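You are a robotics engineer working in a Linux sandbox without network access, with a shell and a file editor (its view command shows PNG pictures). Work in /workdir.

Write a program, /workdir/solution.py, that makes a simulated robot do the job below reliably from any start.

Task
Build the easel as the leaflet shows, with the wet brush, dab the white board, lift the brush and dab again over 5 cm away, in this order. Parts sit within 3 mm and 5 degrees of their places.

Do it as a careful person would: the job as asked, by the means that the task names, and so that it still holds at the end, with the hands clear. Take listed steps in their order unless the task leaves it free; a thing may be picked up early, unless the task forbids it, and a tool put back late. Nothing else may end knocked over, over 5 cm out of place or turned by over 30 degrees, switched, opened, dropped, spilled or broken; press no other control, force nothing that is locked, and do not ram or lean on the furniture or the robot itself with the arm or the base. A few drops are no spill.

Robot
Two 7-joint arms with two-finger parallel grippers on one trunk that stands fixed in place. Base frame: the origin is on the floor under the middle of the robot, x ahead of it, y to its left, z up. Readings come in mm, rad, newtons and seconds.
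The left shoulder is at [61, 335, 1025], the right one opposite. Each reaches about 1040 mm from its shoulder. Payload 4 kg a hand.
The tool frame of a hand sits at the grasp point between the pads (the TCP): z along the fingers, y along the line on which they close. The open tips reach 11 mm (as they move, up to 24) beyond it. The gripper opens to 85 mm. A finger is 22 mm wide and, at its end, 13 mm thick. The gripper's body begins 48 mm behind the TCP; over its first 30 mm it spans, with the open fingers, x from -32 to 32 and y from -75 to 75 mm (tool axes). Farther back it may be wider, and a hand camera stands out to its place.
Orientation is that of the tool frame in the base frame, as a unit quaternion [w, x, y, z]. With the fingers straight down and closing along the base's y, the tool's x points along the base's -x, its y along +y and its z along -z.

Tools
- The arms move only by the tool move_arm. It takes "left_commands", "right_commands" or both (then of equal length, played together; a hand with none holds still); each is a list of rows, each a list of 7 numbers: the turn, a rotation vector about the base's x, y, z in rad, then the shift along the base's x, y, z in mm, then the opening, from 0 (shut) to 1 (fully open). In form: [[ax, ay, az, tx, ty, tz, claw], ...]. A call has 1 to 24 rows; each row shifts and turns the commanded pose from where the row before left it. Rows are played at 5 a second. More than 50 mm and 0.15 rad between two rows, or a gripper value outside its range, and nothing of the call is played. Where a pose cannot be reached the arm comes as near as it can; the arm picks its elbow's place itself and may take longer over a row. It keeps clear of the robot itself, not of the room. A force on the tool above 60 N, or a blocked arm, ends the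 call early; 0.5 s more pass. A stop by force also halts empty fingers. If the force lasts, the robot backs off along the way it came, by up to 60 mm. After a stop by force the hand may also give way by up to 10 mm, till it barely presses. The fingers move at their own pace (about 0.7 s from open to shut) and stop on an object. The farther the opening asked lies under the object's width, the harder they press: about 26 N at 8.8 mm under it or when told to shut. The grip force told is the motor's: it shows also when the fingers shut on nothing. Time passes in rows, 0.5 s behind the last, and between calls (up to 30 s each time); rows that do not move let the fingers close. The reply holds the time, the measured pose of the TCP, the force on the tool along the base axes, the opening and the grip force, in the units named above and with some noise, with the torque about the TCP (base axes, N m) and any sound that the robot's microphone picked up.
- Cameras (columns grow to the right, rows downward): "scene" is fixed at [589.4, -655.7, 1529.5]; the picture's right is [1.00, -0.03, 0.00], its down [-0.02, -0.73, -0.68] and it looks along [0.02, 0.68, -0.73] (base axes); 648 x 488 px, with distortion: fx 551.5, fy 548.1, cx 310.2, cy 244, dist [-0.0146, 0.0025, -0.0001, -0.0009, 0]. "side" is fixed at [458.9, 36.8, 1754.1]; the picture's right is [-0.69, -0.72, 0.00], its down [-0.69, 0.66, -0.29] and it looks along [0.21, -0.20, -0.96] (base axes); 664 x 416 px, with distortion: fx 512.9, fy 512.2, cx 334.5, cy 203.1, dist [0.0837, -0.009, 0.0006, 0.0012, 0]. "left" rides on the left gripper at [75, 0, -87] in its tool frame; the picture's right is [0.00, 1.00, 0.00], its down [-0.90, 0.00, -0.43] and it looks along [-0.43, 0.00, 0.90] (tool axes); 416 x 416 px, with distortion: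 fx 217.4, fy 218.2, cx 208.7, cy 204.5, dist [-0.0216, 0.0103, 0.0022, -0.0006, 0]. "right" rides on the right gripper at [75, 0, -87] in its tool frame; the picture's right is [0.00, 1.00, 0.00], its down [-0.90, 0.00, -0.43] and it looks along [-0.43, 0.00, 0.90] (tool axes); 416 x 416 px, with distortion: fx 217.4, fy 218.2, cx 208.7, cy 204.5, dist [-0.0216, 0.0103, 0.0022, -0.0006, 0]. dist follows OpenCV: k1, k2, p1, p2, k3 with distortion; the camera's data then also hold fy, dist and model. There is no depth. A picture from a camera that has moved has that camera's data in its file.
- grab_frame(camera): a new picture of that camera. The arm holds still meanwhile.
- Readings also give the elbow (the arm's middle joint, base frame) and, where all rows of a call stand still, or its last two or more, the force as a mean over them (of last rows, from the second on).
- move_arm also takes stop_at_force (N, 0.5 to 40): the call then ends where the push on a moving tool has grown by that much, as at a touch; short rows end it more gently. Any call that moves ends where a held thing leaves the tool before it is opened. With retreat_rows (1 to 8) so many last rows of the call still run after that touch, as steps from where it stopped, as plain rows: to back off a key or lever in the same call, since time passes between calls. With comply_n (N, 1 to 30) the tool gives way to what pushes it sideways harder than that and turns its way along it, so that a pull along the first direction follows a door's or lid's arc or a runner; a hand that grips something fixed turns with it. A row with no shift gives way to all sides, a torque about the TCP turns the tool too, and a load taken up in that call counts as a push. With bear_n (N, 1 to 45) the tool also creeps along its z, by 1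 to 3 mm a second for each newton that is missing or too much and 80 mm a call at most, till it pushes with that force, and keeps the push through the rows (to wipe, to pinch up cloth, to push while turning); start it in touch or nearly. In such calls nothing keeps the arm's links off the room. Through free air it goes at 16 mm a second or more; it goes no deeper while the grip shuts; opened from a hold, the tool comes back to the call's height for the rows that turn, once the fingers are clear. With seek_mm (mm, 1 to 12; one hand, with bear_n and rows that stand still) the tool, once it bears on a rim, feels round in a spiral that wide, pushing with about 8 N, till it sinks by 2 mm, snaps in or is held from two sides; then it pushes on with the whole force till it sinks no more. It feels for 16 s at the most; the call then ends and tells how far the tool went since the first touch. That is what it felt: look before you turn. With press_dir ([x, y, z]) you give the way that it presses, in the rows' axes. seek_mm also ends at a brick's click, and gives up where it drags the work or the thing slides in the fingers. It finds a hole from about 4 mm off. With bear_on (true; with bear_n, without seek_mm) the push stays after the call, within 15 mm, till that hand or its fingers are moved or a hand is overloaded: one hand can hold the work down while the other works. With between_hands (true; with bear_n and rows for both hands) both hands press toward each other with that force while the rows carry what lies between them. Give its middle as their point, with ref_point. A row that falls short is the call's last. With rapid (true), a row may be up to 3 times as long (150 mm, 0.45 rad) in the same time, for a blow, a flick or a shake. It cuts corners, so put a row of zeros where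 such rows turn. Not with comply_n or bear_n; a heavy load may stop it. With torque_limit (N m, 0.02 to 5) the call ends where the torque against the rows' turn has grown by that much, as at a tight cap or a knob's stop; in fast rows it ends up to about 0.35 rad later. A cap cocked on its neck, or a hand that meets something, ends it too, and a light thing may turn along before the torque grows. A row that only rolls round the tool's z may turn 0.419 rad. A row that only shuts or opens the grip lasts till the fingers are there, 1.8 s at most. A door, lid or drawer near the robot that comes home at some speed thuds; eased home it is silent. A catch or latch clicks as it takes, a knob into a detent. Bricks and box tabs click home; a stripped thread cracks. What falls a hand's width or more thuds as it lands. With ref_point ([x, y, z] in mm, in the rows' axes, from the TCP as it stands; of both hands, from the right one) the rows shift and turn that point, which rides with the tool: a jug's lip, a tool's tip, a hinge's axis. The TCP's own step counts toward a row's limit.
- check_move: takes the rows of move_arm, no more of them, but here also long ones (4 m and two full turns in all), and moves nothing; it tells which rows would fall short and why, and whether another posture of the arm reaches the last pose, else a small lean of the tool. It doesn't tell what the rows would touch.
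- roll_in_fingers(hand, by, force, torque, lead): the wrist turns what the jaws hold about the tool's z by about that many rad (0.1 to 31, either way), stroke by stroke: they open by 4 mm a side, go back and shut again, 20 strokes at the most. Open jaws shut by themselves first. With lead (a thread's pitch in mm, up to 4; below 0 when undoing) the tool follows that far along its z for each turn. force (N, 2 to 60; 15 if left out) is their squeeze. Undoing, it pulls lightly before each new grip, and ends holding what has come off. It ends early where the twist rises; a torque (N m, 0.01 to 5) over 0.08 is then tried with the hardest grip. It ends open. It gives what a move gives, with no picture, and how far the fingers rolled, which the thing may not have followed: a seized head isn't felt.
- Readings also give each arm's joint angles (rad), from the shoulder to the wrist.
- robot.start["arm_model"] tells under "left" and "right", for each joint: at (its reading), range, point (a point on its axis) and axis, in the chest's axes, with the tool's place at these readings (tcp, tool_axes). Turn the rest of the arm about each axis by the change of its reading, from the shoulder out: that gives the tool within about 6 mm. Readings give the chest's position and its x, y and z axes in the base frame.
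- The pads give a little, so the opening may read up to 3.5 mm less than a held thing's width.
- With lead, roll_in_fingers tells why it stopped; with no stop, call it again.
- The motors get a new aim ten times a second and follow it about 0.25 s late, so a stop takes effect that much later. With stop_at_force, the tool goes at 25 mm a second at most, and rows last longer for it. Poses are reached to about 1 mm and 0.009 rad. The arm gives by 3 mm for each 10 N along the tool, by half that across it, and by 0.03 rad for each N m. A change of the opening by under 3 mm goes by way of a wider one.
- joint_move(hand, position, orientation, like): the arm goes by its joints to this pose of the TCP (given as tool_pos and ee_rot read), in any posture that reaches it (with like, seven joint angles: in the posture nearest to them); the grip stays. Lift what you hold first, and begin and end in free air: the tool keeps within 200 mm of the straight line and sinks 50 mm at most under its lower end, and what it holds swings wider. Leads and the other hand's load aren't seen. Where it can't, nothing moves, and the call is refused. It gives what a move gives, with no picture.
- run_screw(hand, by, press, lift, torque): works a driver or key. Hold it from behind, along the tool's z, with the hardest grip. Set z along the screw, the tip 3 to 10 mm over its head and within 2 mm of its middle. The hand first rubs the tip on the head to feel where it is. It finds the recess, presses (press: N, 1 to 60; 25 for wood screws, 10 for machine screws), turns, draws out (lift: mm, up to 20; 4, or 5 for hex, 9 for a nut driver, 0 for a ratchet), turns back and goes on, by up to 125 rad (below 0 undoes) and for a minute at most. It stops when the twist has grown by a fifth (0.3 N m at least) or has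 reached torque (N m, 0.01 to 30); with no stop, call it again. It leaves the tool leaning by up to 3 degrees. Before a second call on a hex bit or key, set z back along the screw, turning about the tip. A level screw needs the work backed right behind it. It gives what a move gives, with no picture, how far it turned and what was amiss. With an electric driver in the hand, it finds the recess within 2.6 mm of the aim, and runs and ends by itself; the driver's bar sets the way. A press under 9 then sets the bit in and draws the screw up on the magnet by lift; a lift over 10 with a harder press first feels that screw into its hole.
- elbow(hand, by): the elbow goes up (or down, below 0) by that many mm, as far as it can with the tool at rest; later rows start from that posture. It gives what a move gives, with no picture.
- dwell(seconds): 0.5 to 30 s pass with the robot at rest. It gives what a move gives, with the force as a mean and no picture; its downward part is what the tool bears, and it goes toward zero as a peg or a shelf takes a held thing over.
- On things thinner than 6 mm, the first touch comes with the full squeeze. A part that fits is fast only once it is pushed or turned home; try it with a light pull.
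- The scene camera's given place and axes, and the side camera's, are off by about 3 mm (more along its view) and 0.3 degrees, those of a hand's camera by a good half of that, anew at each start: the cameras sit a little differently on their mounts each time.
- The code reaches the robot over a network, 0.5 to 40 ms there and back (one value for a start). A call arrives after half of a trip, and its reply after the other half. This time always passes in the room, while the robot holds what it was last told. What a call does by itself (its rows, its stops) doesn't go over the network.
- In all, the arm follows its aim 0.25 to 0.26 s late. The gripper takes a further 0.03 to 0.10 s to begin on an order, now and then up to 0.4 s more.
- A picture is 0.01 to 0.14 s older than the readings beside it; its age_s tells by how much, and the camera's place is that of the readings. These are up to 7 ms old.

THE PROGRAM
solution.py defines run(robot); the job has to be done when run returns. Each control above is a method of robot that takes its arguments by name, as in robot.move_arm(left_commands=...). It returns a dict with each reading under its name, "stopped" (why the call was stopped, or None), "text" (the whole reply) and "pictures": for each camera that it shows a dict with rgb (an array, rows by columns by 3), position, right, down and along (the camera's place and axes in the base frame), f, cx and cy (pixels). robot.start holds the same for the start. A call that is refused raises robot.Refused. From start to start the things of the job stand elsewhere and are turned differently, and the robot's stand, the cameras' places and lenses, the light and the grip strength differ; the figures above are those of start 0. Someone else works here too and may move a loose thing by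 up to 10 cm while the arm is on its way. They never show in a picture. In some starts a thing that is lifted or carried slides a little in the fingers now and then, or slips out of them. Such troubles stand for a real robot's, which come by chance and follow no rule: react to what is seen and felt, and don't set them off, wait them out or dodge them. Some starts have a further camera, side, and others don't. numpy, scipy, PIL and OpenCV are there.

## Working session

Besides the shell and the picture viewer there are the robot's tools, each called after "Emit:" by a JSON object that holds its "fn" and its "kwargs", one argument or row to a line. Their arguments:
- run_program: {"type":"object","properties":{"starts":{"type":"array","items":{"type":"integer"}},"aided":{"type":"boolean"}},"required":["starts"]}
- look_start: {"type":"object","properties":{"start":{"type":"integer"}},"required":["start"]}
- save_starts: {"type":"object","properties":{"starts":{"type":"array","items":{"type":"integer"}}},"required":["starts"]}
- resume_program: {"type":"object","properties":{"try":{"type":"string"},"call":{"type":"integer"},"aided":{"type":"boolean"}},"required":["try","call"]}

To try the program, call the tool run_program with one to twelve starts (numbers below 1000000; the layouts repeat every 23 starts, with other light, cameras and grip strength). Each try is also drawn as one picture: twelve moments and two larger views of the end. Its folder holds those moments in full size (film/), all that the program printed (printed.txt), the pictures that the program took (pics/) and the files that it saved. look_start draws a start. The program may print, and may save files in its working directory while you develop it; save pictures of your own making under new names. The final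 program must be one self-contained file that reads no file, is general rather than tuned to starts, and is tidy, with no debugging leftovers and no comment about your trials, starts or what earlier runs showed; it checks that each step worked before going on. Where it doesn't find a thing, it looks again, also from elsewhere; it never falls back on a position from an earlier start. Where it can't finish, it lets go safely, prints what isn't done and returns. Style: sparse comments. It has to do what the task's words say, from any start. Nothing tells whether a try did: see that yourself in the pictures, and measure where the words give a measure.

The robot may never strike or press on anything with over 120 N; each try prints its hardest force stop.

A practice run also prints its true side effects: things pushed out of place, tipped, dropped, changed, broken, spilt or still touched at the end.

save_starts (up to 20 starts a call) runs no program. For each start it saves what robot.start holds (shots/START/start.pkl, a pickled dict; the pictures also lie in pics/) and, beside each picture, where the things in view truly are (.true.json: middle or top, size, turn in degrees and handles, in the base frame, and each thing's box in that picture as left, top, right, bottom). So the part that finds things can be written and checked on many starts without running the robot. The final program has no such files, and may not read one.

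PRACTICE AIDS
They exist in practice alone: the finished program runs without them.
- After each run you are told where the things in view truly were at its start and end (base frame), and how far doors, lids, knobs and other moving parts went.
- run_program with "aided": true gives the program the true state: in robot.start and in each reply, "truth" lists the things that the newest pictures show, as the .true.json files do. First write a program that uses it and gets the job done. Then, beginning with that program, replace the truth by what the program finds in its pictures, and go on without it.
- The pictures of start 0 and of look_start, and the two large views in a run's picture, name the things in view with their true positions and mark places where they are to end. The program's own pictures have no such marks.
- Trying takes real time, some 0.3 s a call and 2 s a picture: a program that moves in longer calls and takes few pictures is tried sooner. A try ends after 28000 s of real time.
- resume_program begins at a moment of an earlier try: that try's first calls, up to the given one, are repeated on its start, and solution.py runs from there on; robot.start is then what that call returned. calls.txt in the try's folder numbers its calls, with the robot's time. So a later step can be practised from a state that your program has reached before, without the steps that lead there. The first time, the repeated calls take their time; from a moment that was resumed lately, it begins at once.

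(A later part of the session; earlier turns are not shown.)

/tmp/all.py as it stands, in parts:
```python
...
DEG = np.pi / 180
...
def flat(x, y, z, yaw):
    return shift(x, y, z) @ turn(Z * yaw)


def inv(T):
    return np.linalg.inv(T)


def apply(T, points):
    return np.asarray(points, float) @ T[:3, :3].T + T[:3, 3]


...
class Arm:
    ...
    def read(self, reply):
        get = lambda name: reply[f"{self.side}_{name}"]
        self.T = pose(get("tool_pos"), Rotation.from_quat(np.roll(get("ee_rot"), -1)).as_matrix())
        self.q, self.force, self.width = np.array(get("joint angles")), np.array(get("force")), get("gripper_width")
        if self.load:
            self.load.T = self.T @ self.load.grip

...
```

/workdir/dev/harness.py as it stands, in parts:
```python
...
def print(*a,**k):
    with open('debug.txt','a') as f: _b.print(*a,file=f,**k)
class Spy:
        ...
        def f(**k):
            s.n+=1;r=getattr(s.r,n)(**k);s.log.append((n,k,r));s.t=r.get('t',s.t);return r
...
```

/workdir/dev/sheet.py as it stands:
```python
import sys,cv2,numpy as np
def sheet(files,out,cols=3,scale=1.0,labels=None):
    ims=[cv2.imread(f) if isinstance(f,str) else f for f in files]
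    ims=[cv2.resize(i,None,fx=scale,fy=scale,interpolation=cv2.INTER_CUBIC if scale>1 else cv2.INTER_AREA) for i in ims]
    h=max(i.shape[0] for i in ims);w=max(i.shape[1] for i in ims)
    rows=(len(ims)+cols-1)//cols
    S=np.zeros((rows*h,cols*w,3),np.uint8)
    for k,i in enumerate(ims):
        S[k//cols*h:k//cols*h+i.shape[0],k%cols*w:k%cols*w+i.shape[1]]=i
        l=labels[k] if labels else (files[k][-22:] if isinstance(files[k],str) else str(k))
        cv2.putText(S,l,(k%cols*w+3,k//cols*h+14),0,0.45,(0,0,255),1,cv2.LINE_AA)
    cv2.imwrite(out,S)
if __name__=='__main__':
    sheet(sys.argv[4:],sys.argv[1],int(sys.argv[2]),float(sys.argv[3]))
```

View /workdir/runs/048_start217/film.png

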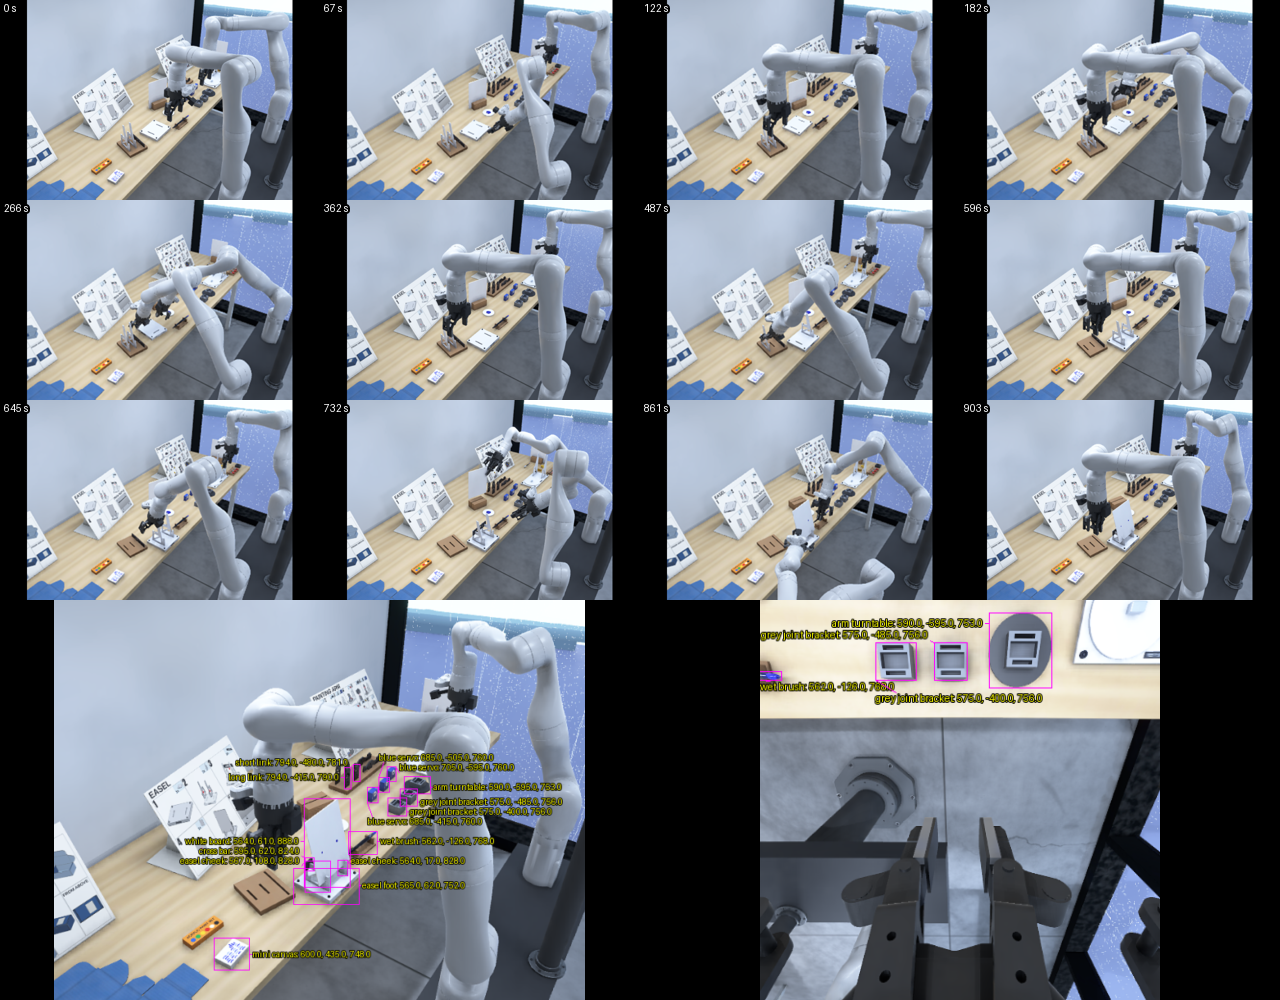

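Emit:
{"fn": "run_program", "kwargs": {
  "starts": [3001,3002,3003,3004,3005,3006,3007,3008,3009,3010,3011,3012]
}}

```text
start 3001: the program ran to its end; ended at 665 s after 332 calls; force stops 0; side effects: none; picture: runs/049_start3001/film.png
truly, at the start (base frame, mm): easel foot middle [624.0, 18.0, 752.0], turned -60.0 degrees; easel cheek middle [647.0, 268.0, 827.0], turned -113.0 degrees; easel cheek middle [630.0, 229.0, 827.0], turned -113.0 degrees; cross bar middle [613.0, 191.0, 764.0], turned -23.0 degrees; white board middle [818.0, -227.0, 848.0], turned -112.0 degrees; wet brush middle [558.0, -230.0, 768.0], turned -61.0 degrees; brush rest middle [558.0, -230.0, 755.0], turned -61.0 degrees; mixing slab middle [695.0, -195.0, 746.0], turned -90.0 degrees; easel parts holder middle [629.0, 230.0, 749.0], turned -113.0 degrees; grey joint bracket middle [575.0, -400.0, 756.0], turned -90.0 degrees
truly, at the end (base frame, mm): easel foot middle [587.0, 28.0, 752.0], turned -98.0 degrees; easel cheek middle [594.0, 73.0, 828.0], turned -97.0 degrees; easel cheek middle [582.0, -17.0, 828.0], turned -97.0 degrees; cross bar middle [617.0, 25.0, 824.0], turned -98.0 degrees; white board middle [586.0, 29.0, 888.0], turned -98.0 degrees; wet brush middle [555.0, -225.0, 768.0], turned -61.0 degrees; grey joint bracket middle [575.0, -485.0, 756.0], turned -90.0 degrees; grey joint bracket middle [575.0, -400.0, 756.0], turned -90.0 degrees; arm turntable middle [590.0, -595.0, 753.0], turned -90.0 degrees; blue servo middle [685.0, -505.0, 760.0], turned -90.0 degrees; mini canvas middle [600.0, 435.0, 748.0], turned -85.0 degrees; blue servo middle [685.0, -415.0, 760.0], turned -90.0 degrees; blue servo middle [705.0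, -595.0, 760.0], turned -90.0 degrees; brush rest middle [558.0, -230.0, 755.0], turned -61.0 degrees; paint set middle [710.0, 425.0, 749.0], turned -94.0 degrees; short link middle [794.0, -480.0, 781.0], turned -90.0 degrees

start 3002: the program ran to its end; ended at 697 s after 367 calls; force stops 0; side effects: none; picture: runs/049_start3002/film.png
truly, at the start (base frame, mm): easel foot middle [694.0, 66.0, 752.0], turned 71.0 degrees; easel cheek middle [707.0, 313.0, 827.0], turned -73.0 degrees; easel cheek middle [719.0, 272.0, 827.0], turned -73.0 degrees; cross bar middle [730.0, 232.0, 764.0], turned 17.0 degrees; white board middle [893.0, -163.0, 848.0], turned -55.0 degrees; wet brush middle [620.0, -173.0, 768.0], turned -91.0 degrees; brush rest middle [620.0, -173.0, 755.0], turned -91.0 degrees
truly, at the end (base frame, mm): easel foot middle [618.0, 64.0, 752.0], turned -91.0 degrees; easel cheek middle [620.0, 109.0, 828.0], turned -92.0 degrees; easel cheek middle [618.0, 19.0, 828.0], turned -91.0 degrees; cross bar middle [648.0, 63.0, 824.0], turned 89.0 degrees; white board middle [617.0, 65.0, 888.0], turned -92.0 degrees; wet brush middle [620.0, -164.0, 768.0], turned -92.0 degrees; grey joint bracket middle [625.0, -435.0, 756.0], turned -90.0 degrees; arm turntable middle [640.0, -545.0, 753.0], turned -90.0 degrees; mini canvas middle [650.0, 485.0, 748.0], turned -85.0 degrees; grey joint bracket middle [625.0, -350.0, 756.0], turned -90.0 degrees; blue servo middle [735.0, -455.0, 760.0], turned -90.0 degrees; blue servo middle [755.0, -545.0, 760.0], turned -90.0 degrees; blue servo middle [735.0, -365.0, 760.0], turned -90.0 degrees; paint set middle [760.0, 475.0, 749.0], turned -94.0 degrees

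start 3003: the program ran to its end; ended at 610 s after 305 calls; force stops 0; side effects: none; picture: runs/049_start3003/film.png
truly, at the start (base frame, mm): easel foot middle [653.0, 14.0, 752.0], turned -8.0 degrees; easel cheek middle [612.0, 242.0, 827.0], turned -88.0 degrees; easel cheek middle [613.0, 200.0, 827.0], turned -88.0 degrees; cross bar middle [614.0, 158.0, 764.0], turned 2.0 degrees; white board middle [829.0, -160.0, 848.0], turned -85.0 degrees; wet brush middle [578.0, -181.0, 768.0], turned -83.0 degrees; easel parts holder middle [612.0, 200.0, 749.0], turned -88.0 degrees; brush rest middle [578.0, -181.0, 755.0], turned -83.0 degrees; grey joint bracket middle [575.0, -400.0, 756.0], turned -90.0 degrees; mini canvas middle [600.0, 435.0, 748.0], turned -85.0 degrees; mixing slab middle [695.0, -195.0, 746.0], turned -90.0 degrees; blue servo middle [685.0, -415.0, 760.0], turned -90.0 degrees; paint set middle [710.0, 425.0, 749.0], turned -94.0 degrees; grey joint bracket middle [575.0, -485.0, 756.0], turned -90.0 degrees; long link middle [794.0, -415.0, 790.0], turned -90.0 degrees; white board holder middle [829.0, -160.0, 765.0], turned -85.0 degrees
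truly, at the end (base frame, mm): easel foot middle [581.0, -5.0, 752.0], turned -95.0 degrees; easel cheek middle [586.0, 40.0, 828.0], turned -95.0 degrees; easel cheek middle [577.0, -50.0, 828.0], turned -95.0 degrees; cross bar middle [610.0, -8.0, 824.0], turned 85.0 degrees; white board middle [579.0, -6.0, 888.0], turned -95.0 degrees; wet brush middle [580.0, -191.0, 768.0], turned -83.0 degrees; grey joint bracket middle [575.0, -485.0, 756.0], turned -90.0 degrees; grey joint bracket middle [575.0, -400.0, 756.0], turned -90.0 degrees; mini canvas middle [600.0, 435.0, 748.0], turned -85.0 degrees; arm turntable middle [590.0, -595.0, 753.0], turned -90.0 degrees; blue servo middle [685.0, -505.0, 760.0], turned -90.0 degrees; blue servo middle [685.0, -415.0, 760.0], turned -90.0 degrees; blue servo middle [705.0, -595.0, 760.0], turned -90.0 degrees; paint set middle [710.0, 425.0, 749.0], turned -94.0 degrees; short link middle [794.0, -480.0, 781.0], turned -90.0 degrees; long link middle [794.0, -415.0, 790.0], turned -90.0 degrees

start 3004: the program ran to its end; ended at 720 s after 337 calls; force stops 0; side effects: none; picture: runs/049_start3004/film.png
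truly, at the start (base frame, mm): easel foot middle [657.0, 137.0, 752.0], turned 91.0 degrees; easel cheek middle [630.0, 342.0, 827.0], turned -79.0 degrees; easel cheek middle [638.0, 301.0, 827.0], turned -79.0 degrees; cross bar middle [645.0, 259.0, 764.0], turned 11.0 degrees; white board middle [816.0, 36.0, 848.0], turned -93.0 degrees; wet brush middle [592.0, -51.0, 768.0], turned -80.0 degrees; brush rest middle [592.0, -51.0, 755.0], turned -80.0 degrees; easel parts holder middle [637.0, 301.0, 749.0], turned -79.0 degrees; grey joint bracket middle [575.0, -300.0, 756.0], turned -90.0 degrees; mixing slab middle [695.0, -95.0, 746.0], turned -90.0 degrees; mini canvas middle [600.0, 535.0, 748.0], turned -85.0 degrees
truly, at the end (base frame, mm): easel foot middle [638.0, 104.0, 752.0], turned -101.0 degrees; easel cheek middle [648.0, 149.0, 828.0], turned -101.0 degrees; easel cheek middle [631.0, 60.0, 828.0], turned -101.0 degrees; cross bar middle [668.0, 99.0, 824.0], turned 79.0 degrees; white board middle [638.0, 105.0, 888.0], turned -101.0 degrees; wet brush middle [593.0, -60.0, 768.0], turned -80.0 degrees; arm turntable middle [590.0, -495.0, 753.0], turned -90.0 degrees; grey joint bracket middle [575.0, -385.0, 756.0], turned -90.0 degrees; grey joint bracket middle [575.0, -300.0, 756.0], turned -90.0 degrees; blue servo middle [685.0, -405.0, 760.0], turned -90.0 degrees; blue servo middle [705.0, -495.0, 760.0], turned -90.0 degrees; mini canvas middle [600.0, 535.0, 748.0], turned -85.0 degrees; test stand middle [640.0, -716.0, 841.0], turned -90.0 degrees; blue servo middle [685.0, -315.0, 760.0], turned -90.0 degrees

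start 3005: the program ran to its end; ended at 844 s after 430 calls; force stops 0; side effects: none; picture: runs/049_start3005/film.png
truly, at the start (base frame, mm): easel foot middle [713.0, -129.0, 752.0], turned 80.0 degrees; easel cheek middle [701.0, 158.0, 827.0], turned -76.0 degrees; easel cheek middle [711.0, 118.0, 827.0], turned -76.0 degrees; cross bar middle [720.0, 77.0, 764.0], turned 14.0 degrees; white board middle [847.0, -246.0, 848.0], turned -93.0 degrees; wet brush middle [570.0, -186.0, 768.0], turned -77.0 degrees; mini canvas middle [600.0, 335.0, 748.0], turned -85.0 degrees; brush rest middle [570.0, -186.0, 755.0], turned -77.0 degrees; easel parts holder middle [710.0, 117.0, 749.0], turned -76.0 degrees; paint set middle [710.0, 325.0, 749.0], turned -94.0 degrees; mixing slab middle [695.0, -295.0, 746.0], turned -90.0 degrees
truly, at the end (base frame, mm): easel foot middle [569.0, -4.0, 752.0], turned -88.0 degrees; easel cheek middle [569.0, 41.0, 828.0], turned -88.0 degrees; easel cheek middle [573.0, -49.0, 828.0], turned -88.0 degrees; cross bar middle [600.0, -2.0, 824.0], turned 92.0 degrees; white board middle [569.0, -4.0, 888.0], turned -88.0 degrees; wet brush middle [573.0, -196.0, 768.0], turned -77.0 degrees; grey joint bracket middle [575.0, -500.0, 756.0], turned -90.0 degrees; grey joint bracket middle [575.0, -585.0, 756.0], turned -90.0 degrees; blue servo middle [685.0, -515.0, 760.0], turned -90.0 degrees; mini canvas middle [600.0, 335.0, 748.0], turned -85.0 degrees; arm turntable middle [590.0, -695.0, 753.0], turned -90.0 degrees; long link middle [794.0, -515.0, 790.0], turned -90.0 degrees; blue servo middle [705.0, -695.0, 760.0], turned -90.0 degrees; paint set middle [710.0, 325.0, 749.0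], turned -94.0 degrees; mixing slab middle [695.0, -295.0, 746.0], turned -90.0 degrees

start 3006: the program ran to its end; ended at 683 s after 364 calls; force stops 0; side effects: none; picture: runs/049_start3006/film.png
truly, at the start (base frame, mm): easel foot middle [641.0, 61.0, 752.0], turned -105.0 degrees; easel cheek middle [655.0, 303.0, 827.0], turned -87.0 degrees; easel cheek middle [657.0, 261.0, 827.0], turned -87.0 degrees; cross bar middle [658.0, 219.0, 764.0], turned 3.0 degrees; white board middle [831.0, -15.0, 848.0], turned -56.0 degrees; wet brush middle [603.0, -136.0, 768.0], turned -100.0 degrees; brush rest middle [603.0, -136.0, 755.0], turned -100.0 degrees; easel parts holder middle [656.0, 261.0, 749.0], turned -87.0 degrees; mini canvas middle [650.0, 485.0, 748.0], turned -85.0 degrees; grey joint bracket middle [625.0, -350.0, 756.0], turned -90.0 degrees; mixing slab middle [745.0, -145.0, 746.0], turned -90.0 degrees
truly, at the end (base frame, mm): easel foot middle [622.0, 60.0, 752.0], turned -96.0 degrees; easel cheek middle [628.0, 104.0, 828.0], turned -96.0 degrees; easel cheek middle [618.0, 14.0, 828.0], turned -96.0 degrees; cross bar middle [652.0, 57.0, 824.0], turned 84.0 degrees; white board middle [621.0, 59.0, 888.0], turned -96.0 degrees; wet brush middle [607.0, -127.0, 768.0], turned -100.0 degrees; grey joint bracket middle [625.0, -435.0, 756.0], turned -90.0 degrees; arm turntable middle [640.0, -545.0, 753.0], turned -90.0 degrees; mini canvas middle [650.0, 485.0, 748.0], turned -85.0 degrees; grey joint bracket middle [625.0, -350.0, 756.0], turned -90.0 degrees; blue servo middle [735.0, -455.0, 760.0], turned -90.0 degrees; blue servo middle [755.0, -545.0, 760.0], turned -90.0 degrees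; blue servo middle [735.0, -365.0, 760.0], turned -90.0 degrees; paint set middle [760.0, 475.0, 749.0], turned -94.0 degrees; easel parts holder middle [656.0, 263.0, 749.0], turned -88.0 degrees

start 3007: the program ran to its end; ended at 575 s after 276 calls; force stops 0; side effects: none; picture: runs/049_start3007/film.png
truly, at the start (base frame, mm): easel foot middle [668.0, -32.0, 752.0], turned -97.0 degrees; easel cheek middle [674.0, 188.0, 827.0], turned -117.0 degrees; easel cheek middle [655.0, 150.0, 827.0], turned -117.0 degrees; cross bar middle [635.0, 113.0, 764.0], turned -27.0 degrees; white board middle [819.0, -272.0, 848.0], turned -74.0 degrees; wet brush middle [569.0, -257.0, 768.0], turned -97.0 degrees; brush rest middle [569.0, -257.0, 755.0], turned -97.0 degrees; mixing slab middle [695.0, -245.0, 746.0], turned -90.0 degrees; grey joint bracket middle [575.0, -450.0, 756.0], turned -90.0 degrees
truly, at the end (base frame, mm): easel foot middle [575.0, -41.0, 752.0], turned -98.0 degrees; easel cheek middle [583.0, 4.0, 828.0], turned -98.0 degrees; easel cheek middle [570.0, -86.0, 828.0], turned -98.0 degrees; cross bar middle [605.0, -45.0, 824.0], turned -98.0 degrees; white board middle [575.0, -41.0, 888.0], turned -98.0 degrees; wet brush middle [569.0, -267.0, 768.0], turned -97.0 degrees; mini canvas middle [600.0, 385.0, 748.0], turned -85.0 degrees; paint set middle [710.0, 375.0, 749.0], turned -94.0 degrees; grey joint bracket middle [575.0, -535.0, 756.0], turned -90.0 degrees; arm turntable middle [590.0, -645.0, 753.0], turned -90.0 degrees

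start 3008: the program ran to its end; ended at 746 s after 342 calls; force stops 0; side effects: none; picture: runs/049_start3008/film.png
truly, at the start (base frame, mm): easel foot middle [705.0, -46.0, 752.0], turned 49.0 degrees; easel cheek middle [609.0, 214.0, 827.0], turned -106.0 degrees; easel cheek middle [597.0, 173.0, 827.0], turned -106.0 degrees; cross bar middle [585.0, 133.0, 764.0], turned -16.0 degrees; white board middle [850.0, -281.0, 848.0], turned -111.0 degrees; wet brush middle [595.0, -284.0, 768.0], turned -92.0 degrees; brush rest middle [595.0, -284.0, 755.0], turned -92.0 degrees; grey joint bracket middle [575.0, -450.0, 756.0], turned -90.0 degrees; mixing slab middle [695.0, -245.0, 746.0], turned -90.0 degrees; blue servo middle [685.0, -465.0, 760.0], turned -90.0 degrees; grey joint bracket middle [575.0, -535.0, 756.0], turned -90.0 degrees; mini canvas middle [600.0, 385.0, 748.0], turned -85.0 degrees
truly, at the end (base frame, mm): easel foot middle [572.0, -26.0, 752.0], turned -96.0 degrees; easel cheek middle [578.0, 18.0, 828.0], turned -96.0 degrees; easel cheek middle [569.0, -71.0, 828.0], turned -96.0 degrees; cross bar middle [602.0, -30.0, 824.0], turned -96.0 degrees; white board middle [571.0, -26.0, 888.0], turned -96.0 degrees; wet brush middle [594.0, -294.0, 768.0], turned -92.0 degrees; grey joint bracket middle [575.0, -535.0, 756.0], turned -90.0 degrees; grey joint bracket middle [575.0, -450.0, 756.0], turned -90.0 degrees; arm turntable middle [590.0, -645.0, 753.0], turned -90.0 degrees; blue servo middle [685.0, -465.0, 760.0], turned -90.0 degrees; blue servo middle [685.0, -555.0, 760.0], turned -90.0 degrees; brush rest middle [595.0, -284.0, 755.0], turned -92.0 degrees; blue servo middle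 [705.0, -645.0, 760.0], turned -90.0 degrees; long link middle [794.0, -465.0, 790.0], turned -90.0 degrees; short link middle [794.0, -530.0, 781.0], turned -90.0 degrees; mini canvas middle [600.0, 385.0, 748.0], turned -85.0 degrees

start 3009: the program ran to its end; ended at 624 s after 282 calls; force stops 0; side effects: none; picture: runs/049_start3009/film.png
truly, at the start (base frame, mm): easel foot middle [695.0, 70.0, 752.0], turned 159.0 degrees; easel cheek middle [585.0, 319.0, 827.0], turned -65.0 degrees; easel cheek middle [603.0, 281.0, 827.0], turned -65.0 degrees; cross bar middle [620.0, 242.0, 764.0], turned 25.0 degrees; white board middle [844.0, -113.0, 848.0], turned -100.0 degrees; wet brush middle [542.0, -117.0, 768.0], turned -81.0 degrees; easel parts holder middle [602.0, 280.0, 749.0], turned -65.0 degrees; mini canvas middle [600.0, 535.0, 748.0], turned -85.0 degrees; brush rest middle [542.0, -117.0, 755.0], turned -81.0 degrees; paint set middle [710.0, 525.0, 749.0], turned -94.0 degrees; grey joint bracket middle [575.0, -300.0, 756.0], turned -90.0 degrees; mixing slab middle [695.0, -95.0, 746.0], turned -90.0 degrees
truly, at the end (base frame, mm): easel foot middle [614.0, 77.0, 752.0], turned -103.0 degrees; easel cheek middle [625.0, 120.0, 828.0], turned -104.0 degrees; easel cheek middle [604.0, 33.0, 828.0], turned -103.0 degrees; cross bar middle [643.0, 70.0, 824.0], turned 77.0 degrees; white board middle [612.0, 76.0, 888.0], turned -104.0 degrees; wet brush middle [543.0, -126.0, 768.0], turned -80.0 degrees; mini canvas middle [600.0, 535.0, 748.0], turned -85.0 degrees; arm turntable middle [590.0, -495.0, 753.0], turned -90.0 degrees; paint set middle [710.0, 525.0, 749.0], turned -94.0 degrees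; easel parts holder middle [602.0, 281.0, 749.0], turned -65.0 degrees; test stand middle [640.0, -716.0, 841.0], turned -90.0 degrees; grey joint bracket middle [575.0, -385.0, 756.0], turned -90.0 degrees

start 3010: the program ran to its end; ended at 912 s after 396 calls; force stops 0; side effects: none; picture: runs/049_start3010/film.png
truly, at the start (base frame, mm): easel foot middle [676.0, 30.0, 752.0], turned 88.0 degrees; easel cheek middle [615.0, 247.0, 827.0], turned -89.0 degrees; easel cheek middle [616.0, 205.0, 827.0], turned -89.0 degrees; cross bar middle [615.0, 163.0, 764.0], turned 1.0 degrees; white board middle [839.0, -179.0, 848.0], turned -89.0 degrees; wet brush middle [570.0, -124.0, 768.0], turned -87.0 degrees; brush rest middle [570.0, -124.0, 755.0], turned -87.0 degrees; mixing slab middle [695.0, -195.0, 746.0], turned -90.0 degrees
truly, at the end (base frame, mm): easel foot middle [652.0, 8.0, 752.0], turned -98.0 degrees; easel cheek middle [659.0, 52.0, 828.0], turned -98.0 degrees; easel cheek middle [647.0, -37.0, 828.0], turned -98.0 degrees; cross bar middle [682.0, 4.0, 824.0], turned 82.0 degrees; white board middle [651.0, 8.0, 888.0], turned -98.0 degrees; wet brush middle [570.0, -124.0, 768.0], turned -87.0 degrees; grey joint bracket middle [575.0, -485.0, 756.0], turned -90.0 degrees; grey joint bracket middle [575.0, -400.0, 756.0], turned -90.0 degrees; arm turntable middle [590.0, -595.0, 753.0], turned -90.0 degrees; blue servo middle [685.0, -505.0, 760.0], turned -90.0 degrees; blue servo middle [685.0, -415.0, 760.0], turned -90.0 degrees; blue servo middle [705.0, -595.0, 760.0], turned -90.0 degrees; short link middle [794.0, -480.0, 781.0], turned -90.0 degrees; long link middle [794.0, -415.0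, 790.0], turned -90.0 degrees

start 3011: the program ran to its end; ended at 642 s after 315 calls; force stops 0; side effects: none; picture: runs/049_start3011/film.png
truly, at the start (base frame, mm): easel foot middle [609.0, 14.0, 752.0], turned -161.0 degrees; easel cheek middle [683.0, 276.0, 827.0], turned -125.0 degrees; easel cheek middle [659.0, 241.0, 827.0], turned -125.0 degrees; cross bar middle [634.0, 207.0, 764.0], turned -35.0 degrees; white board middle [804.0, -129.0, 848.0], turned -75.0 degrees; wet brush middle [575.0, -234.0, 768.0], turned -90.0 degrees; easel parts holder middle [658.0, 242.0, 749.0], turned -125.0 degrees; mini canvas middle [600.0, 435.0, 748.0], turned -85.0 degrees; brush rest middle [575.0, -234.0, 755.0], turned -90.0 degrees; paint set middle [710.0, 425.0, 749.0], turned -94.0 degrees; mixing slab middle [695.0, -195.0, 746.0], turned -90.0 degrees
truly, at the end (base frame, mm): easel foot middle [587.0, 29.0, 752.0], turned -102.0 degrees; easel cheek middle [597.0, 73.0, 828.0], turned -102.0 degrees; easel cheek middle [579.0, -15.0, 828.0], turned -102.0 degrees; cross bar middle [616.0, 23.0, 824.0], turned -102.0 degrees; white board middle [585.0, 29.0, 888.0], turned -102.0 degrees; wet brush middle [575.0, -238.0, 768.0], turned -91.0 degrees; arm turntable middle [590.0, -595.0, 753.0], turned -90.0 degrees; grey joint bracket middle [575.0, -485.0, 756.0], turned -90.0 degrees; mini canvas middle [600.0, 435.0, 748.0], turned -85.0 degrees; grey joint bracket middle [575.0, -400.0, 756.0], turned -90.0 degrees; blue servo middle [685.0, -505.0, 760.0], turned -90.0 degrees; blue servo middle [705.0, -595.0, 760.0], turned -90.0 degrees; paint set middle [710.0, 425.0, 749.0], turned -94.0 degrees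; test stand middle [640.0, -816.0, 841.0], turned -90.0 degrees; blue servo middle [685.0, -415.0, 760.0], turned -90.0 degrees; forearm link middle [794.0, -599.0, 768.0], turned -90.0 degrees

start 3012: the program ran to its end; ended at 645 s after 321 calls; force stops 0; side effects: none; picture: runs/049_start3012/film.png
truly, at the start (base frame, mm): easel foot middle [687.0, -56.0, 752.0], turned 174.0 degrees; easel cheek middle [633.0, 211.0, 827.0], turned -62.0 degrees; easel cheek middle [653.0, 174.0, 827.0], turned -62.0 degrees; cross bar middle [672.0, 137.0, 764.0], turned 28.0 degrees; white board middle [871.0, -253.0, 848.0], turned -118.0 degrees; wet brush middle [580.0, -202.0, 768.0], turned -92.0 degrees; brush rest middle [580.0, -202.0, 755.0], turned -92.0 degrees; mixing slab middle [745.0, -245.0, 746.0], turned -90.0 degrees; grey joint bracket middle [625.0, -450.0, 756.0], turned -90.0 degrees
truly, at the end (base frame, mm): easel foot middle [626.0, -1.0, 752.0], turned -97.0 degrees; easel cheek middle [634.0, 45.0, 828.0], turned -98.0 degrees; easel cheek middle [622.0, -45.0, 828.0], turned -98.0 degrees; cross bar middle [656.0, -4.0, 824.0], turned 82.0 degrees; white board middle [625.0, 0.0, 888.0], turned -98.0 degrees; wet brush middle [579.0, -212.0, 768.0], turned -92.0 degrees; grey joint bracket middle [625.0, -535.0, 756.0], turned -90.0 degrees; grey joint bracket middle [625.0, -450.0, 756.0], turned -90.0 degrees; arm turntable middle [640.0, -645.0, 753.0], turned -90.0 degrees; blue servo middle [735.0, -465.0, 760.0], turned -90.0 degrees; blue servo middle [735.0, -555.0, 760.0], turned -90.0 degrees
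```

```bash
cd /workdir; for d in runs/049*; do echo "$d: $(cat $d/printed.txt)"; done; python dev/judge.py 049
cat > /tmp/chk.py <<'EOF'
exec(open('/workdir/dev/off.py').read())
D={1:((587,28,-98),(594,73),(582,-17),(617,25),(586,29)),2:((618,64,-91),(620,109),(618,19),(648,63),(617,65)),3:((581,-5,-95),(586,40),(577,-50),(610,-8),(579,-6)),
4:((638,104,-101),(648,149),(631,60),(668,99),(638,105)),5:((569,-4,-88),(569,41),(573,-49),(600,-2),(569,-4)),6:((622,60,-96),(628,104),(618,14),(652,57),(621,59)),
7:((575,-41,-98),(583,4),(570,-86),(605,-45),(575,-41)),8:((572,-26,-96),(578,18),(569,-71),(602,-30),(571,-26)),9:((614,77,-103),(625,120),(604,33),(643,70),(612,76)),
10:((652,8,-98),(659,52),(647,-37),(682,4),(651,8)),11:((587,29,-102),(597,73),(579,-15),(616,23),(585,29)),12:((626,-1,-97),(634,45),(622,-45),(656,-4),(625,0))}
R=[(-45,1),(45,1),(0,30.25),(0,-1.58)]
for k,(f,*ps) in D.items():
    F=flat(f[0],f[1],740,f[2]*DEG)
    print(k,*[round(np.linalg.norm(apply(inv(F),np.r_[p,0.])[:2]-r),1) for p,r in zip(ps,R)])
EOF
python /tmp/chk.py
```

```text
runs/049_start3001: 
runs/049_start3002: 
runs/049_start3003: 
runs/049_start3004: 
runs/049_start3005: 
runs/049_start3006: 
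runs/049_start3007: 
runs/049_start3008: 
runs/049_start3009: 
runs/049_start3010: 
runs/049_start3011: 
runs/049_start3012: 
001 fit 0.46 foot [587.8  25.4 -97.2] | gap 73 (0.47,0.63) | gap 71 (0.22,0.50)
002 fit 0.82 foot [618.6  66.  -91.5] | gap 72 (0.83,0.71) | gap 73 (0.57,0.73)
003 fit 0.71 foot [579.9  -7.1 -95.3] | gap 71 (0.63,0.55) | gap 70 (0.58,0.71)
004 fit 0.24 foot [ 635.9   89.9 -100.9] | gap 72 (0.77,0.68) | gap 72 (0.65,0.73)
005 fit 0.23 foot [569.6   9.9 -87.7] | gap 73 (0.84,0.59) | gap 72 (0.75,0.67)
006 fit 0.74 foot [623.2  58.9 -96.1] | gap 71 (0.45,0.39) | gap 72 (0.56,0.69)
007 fit 0.67 foot [576.6 -41.7 -98. ] | gap 70 (0.51,0.65) | gap 72 (0.25,0.55)
008 fit 0.76 foot [571.3 -26.3 -96.2] | gap 73 (0.53,0.62) | gap 72 (0.20,0.42)
009 fit 0.67 foot [ 613.2   74.9 -103.4] | gap 71 (0.64,0.43) | gap 70 (0.35,0.45)
010 fit 0.64 foot [652.9   6.8 -97.9] | gap 70 (0.82,0.82) | gap 72 (0.80,0.82)
011 fit 0.81 foot [ 587.    28.5 -101.8] | gap 71 (0.79,0.76) | gap 70 (0.53,0.57)
012 fit 0.31 foot [625.1 -10.  -96.3] | gap 77 (0.81,0.69) | gap 69 (0.66,0.74)
1 0.6 0.4 1.2 1.0
2 0.2 0.2 0.5 1.1
3 0.3 1.1 1.2 1.2
4 1.1 0.7 0.8 1.7
5 0.6 1.4 1.2 1.6
6 0.7 1.2 0.2 1.3
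7 0.9 0.4 0.2 1.6
8 0.7 0.7 0.8 0.6
9 0.6 0.9 0.5 1.4
10 0.5 0.4 0.2 0.6
11 0.4 0.4 0.7 0.6
12 2.1 0.9 0.7 1.0
```

View /workdir/out/marks.png

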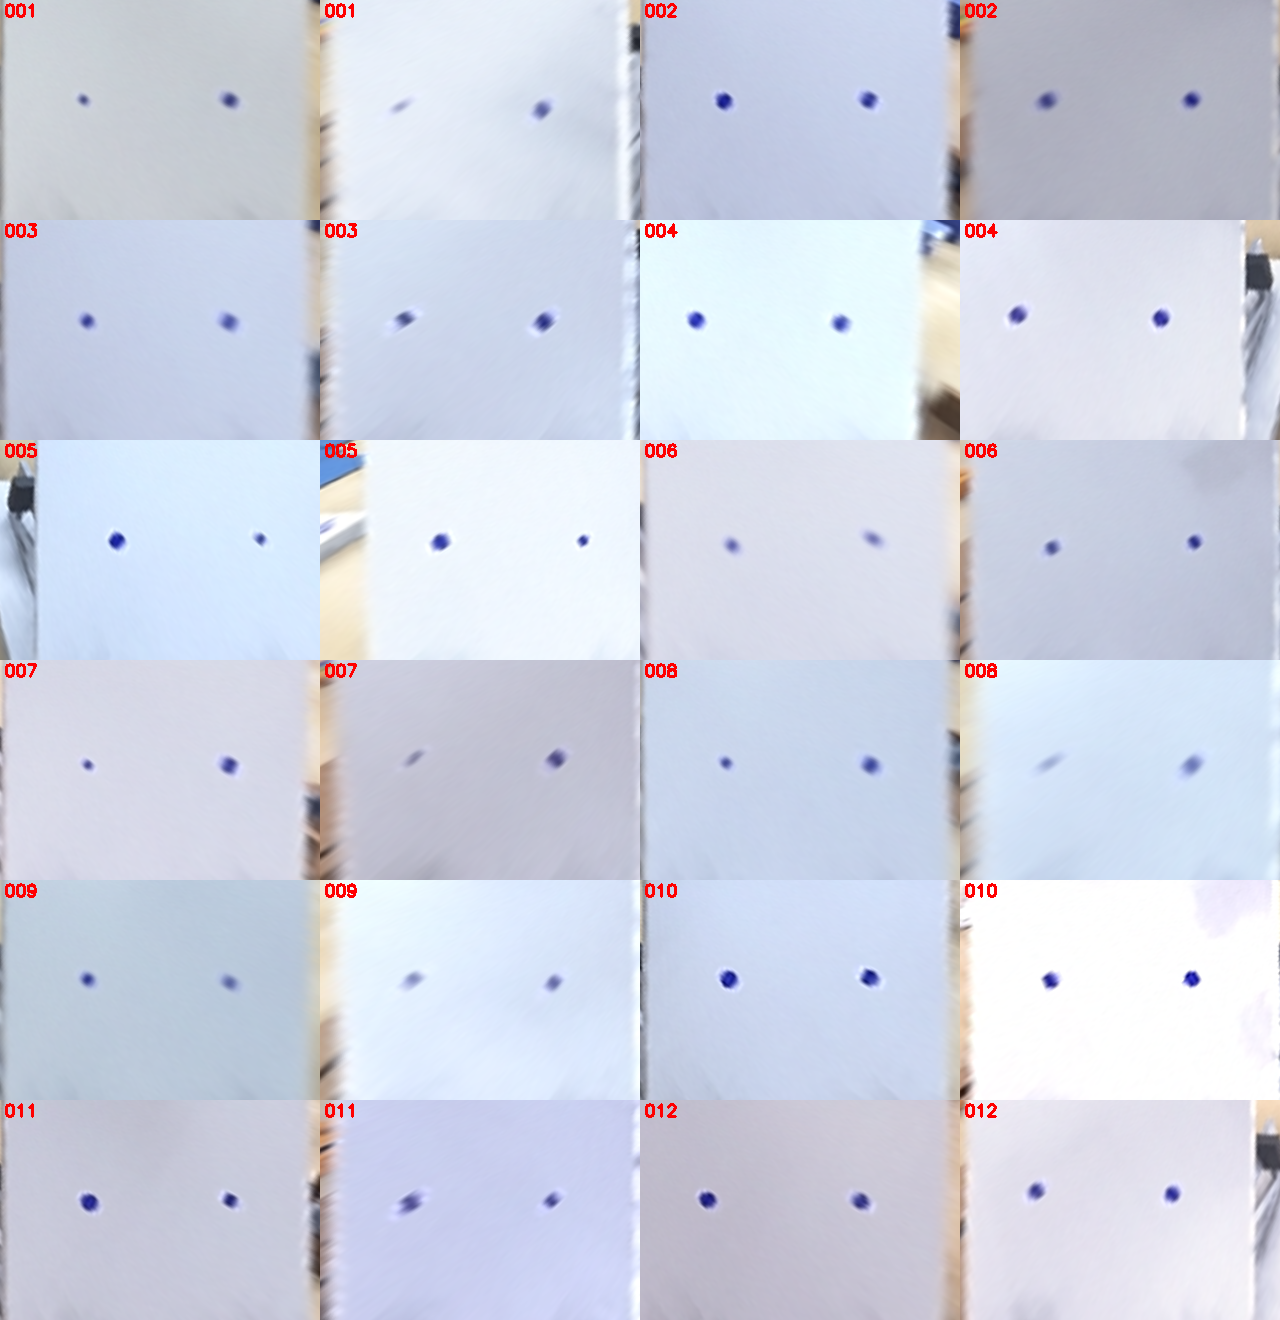

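```bash
cd /workdir; cmp solution.py runs/049_start3012/solution.py && cmp solution.py runs/047_start200/solution.py && echo "same file as tried"; grep -n -i "open(\|pickle\|truth\|debug\|imwrite\|imread\|np.load\|np.save\|layout\|trial\|start [0-9]" solution.py; grep -n "^import\|^from" solution.py; grep -n "#" solution.py | grep -v "# -----" | cut -c1-170
python - <<'EOF'
import cv2,numpy as np,glob
ims=[]
for r in ('048_start215','048_start217'):
    fs=sorted(glob.glob(f'/workdir/runs/{r}/film/*.png'));print([f.split('/')[-1] for f in fs])
    ims.append(np.hstack([cv2.resize(cv2.imread(f),(420,316)) for f in fs[6:9]]))
cv2.imwrite('/workdir/out/slips.png',np.vstack(ims))
EOF
```

```text
same file as tried
1091:            trial = Rotation.from_rotvec(steps[:, :3] * 0.05).as_matrix() @ R, middles + steps[:, 3:] * 2
1092:            gain = score(*trial, blurred) - scores
1094:            R[better], middles[better], scores[better] = trial[0][better], trial[1][better], (scores + gain)[better]
6:import itertools
7:from collections import namedtuple
8:from contextlib import suppress
9:from functools import partial
11:import cv2
12:import numpy as np
13:from scipy.ndimage import distance_transform_edt, grey_erosion, uniform_filter1d
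14:from scipy.spatial import ConvexHull
15:from scipy.spatial.distance import cdist
16:from scipy.spatial.transform import Rotation
211:# The foot's front, with the label, and a cheek's hook lie toward their own -y.
246:# Places in the foot's frame, and the brush's on its rest. The bar's and the board's own x is their normal.
260:# A hold: the thing's pose in the tool frame, the width between the pads, the opening to come with,
261:# how unwelcome it is, how far the closing fingers turn the thing where it stands, and how far
262:# the fingers go on beyond the pose, feeling for the table.
323:# How a thing is handled: its usual holds and those for when it has fallen, how far it is lifted out,
324:# how deep it sinks into its place, where it may wait above, the force that ends the descent, how it is
325:# set off and tilted on the way in, the offsets to try if it catches, from where the other hand watches
326:# (degrees aside, dip, distance) and how far off it may be let go (degrees, then mm, in its own axes).
436:        # In a bright picture, white has less room to stand out from the table.
566:                    # Glare and blur move all of a thing's edges out or in alike.
766:        # A small miss is mostly the motors' scatter, so only part of it is made up for.
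1947:                # The pressing hands drift, so each step starts from where they have got to.
2008:            # The board gives way at a touch too light to feel, so the brush goes in by measure.
['00_0s.png', '01_63s.png', '02_101s.png', '03_169s.png', '04_203s.png', '05_296s.png', '06_403s.png', '07_491s.png', '08_528s.png', '09_613s.png', '10_680s.png', '11_734s.png']
['00_0s.png', '01_67s.png', '02_122s.png', '03_182s.png', '04_266s.png', '05_362s.png', '06_487s.png', '07_596s.png', '08_645s.png', '09_732s.png', '10_861s.png', '11_903s.png']
```

View /workdir/out/slips.png

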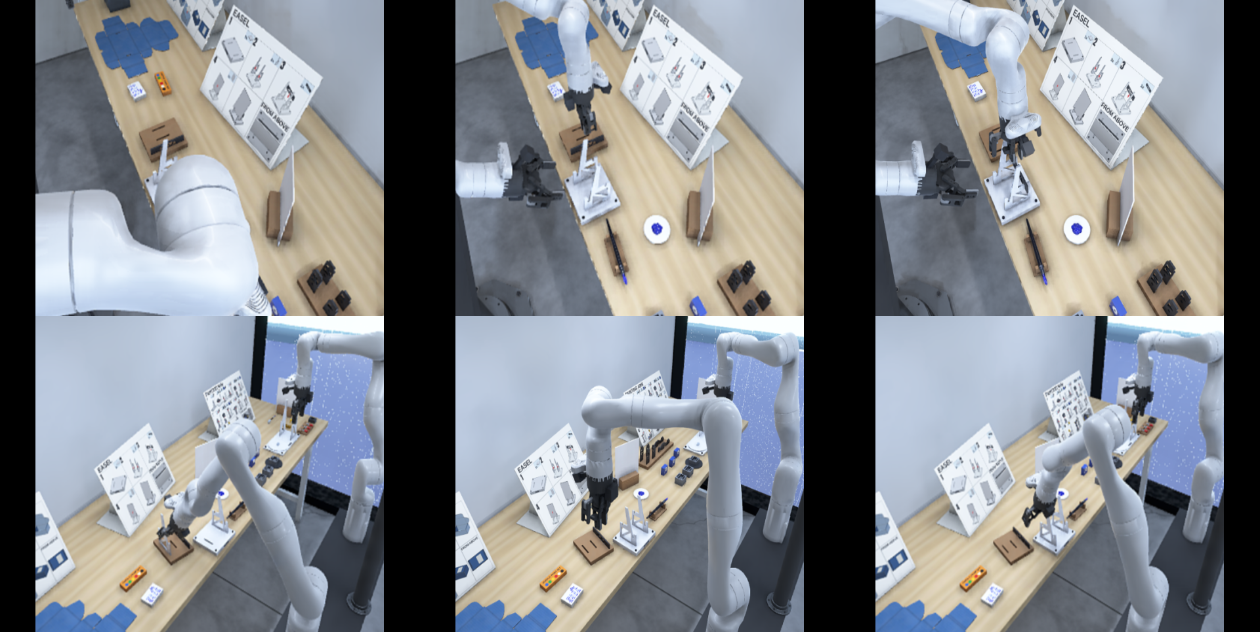

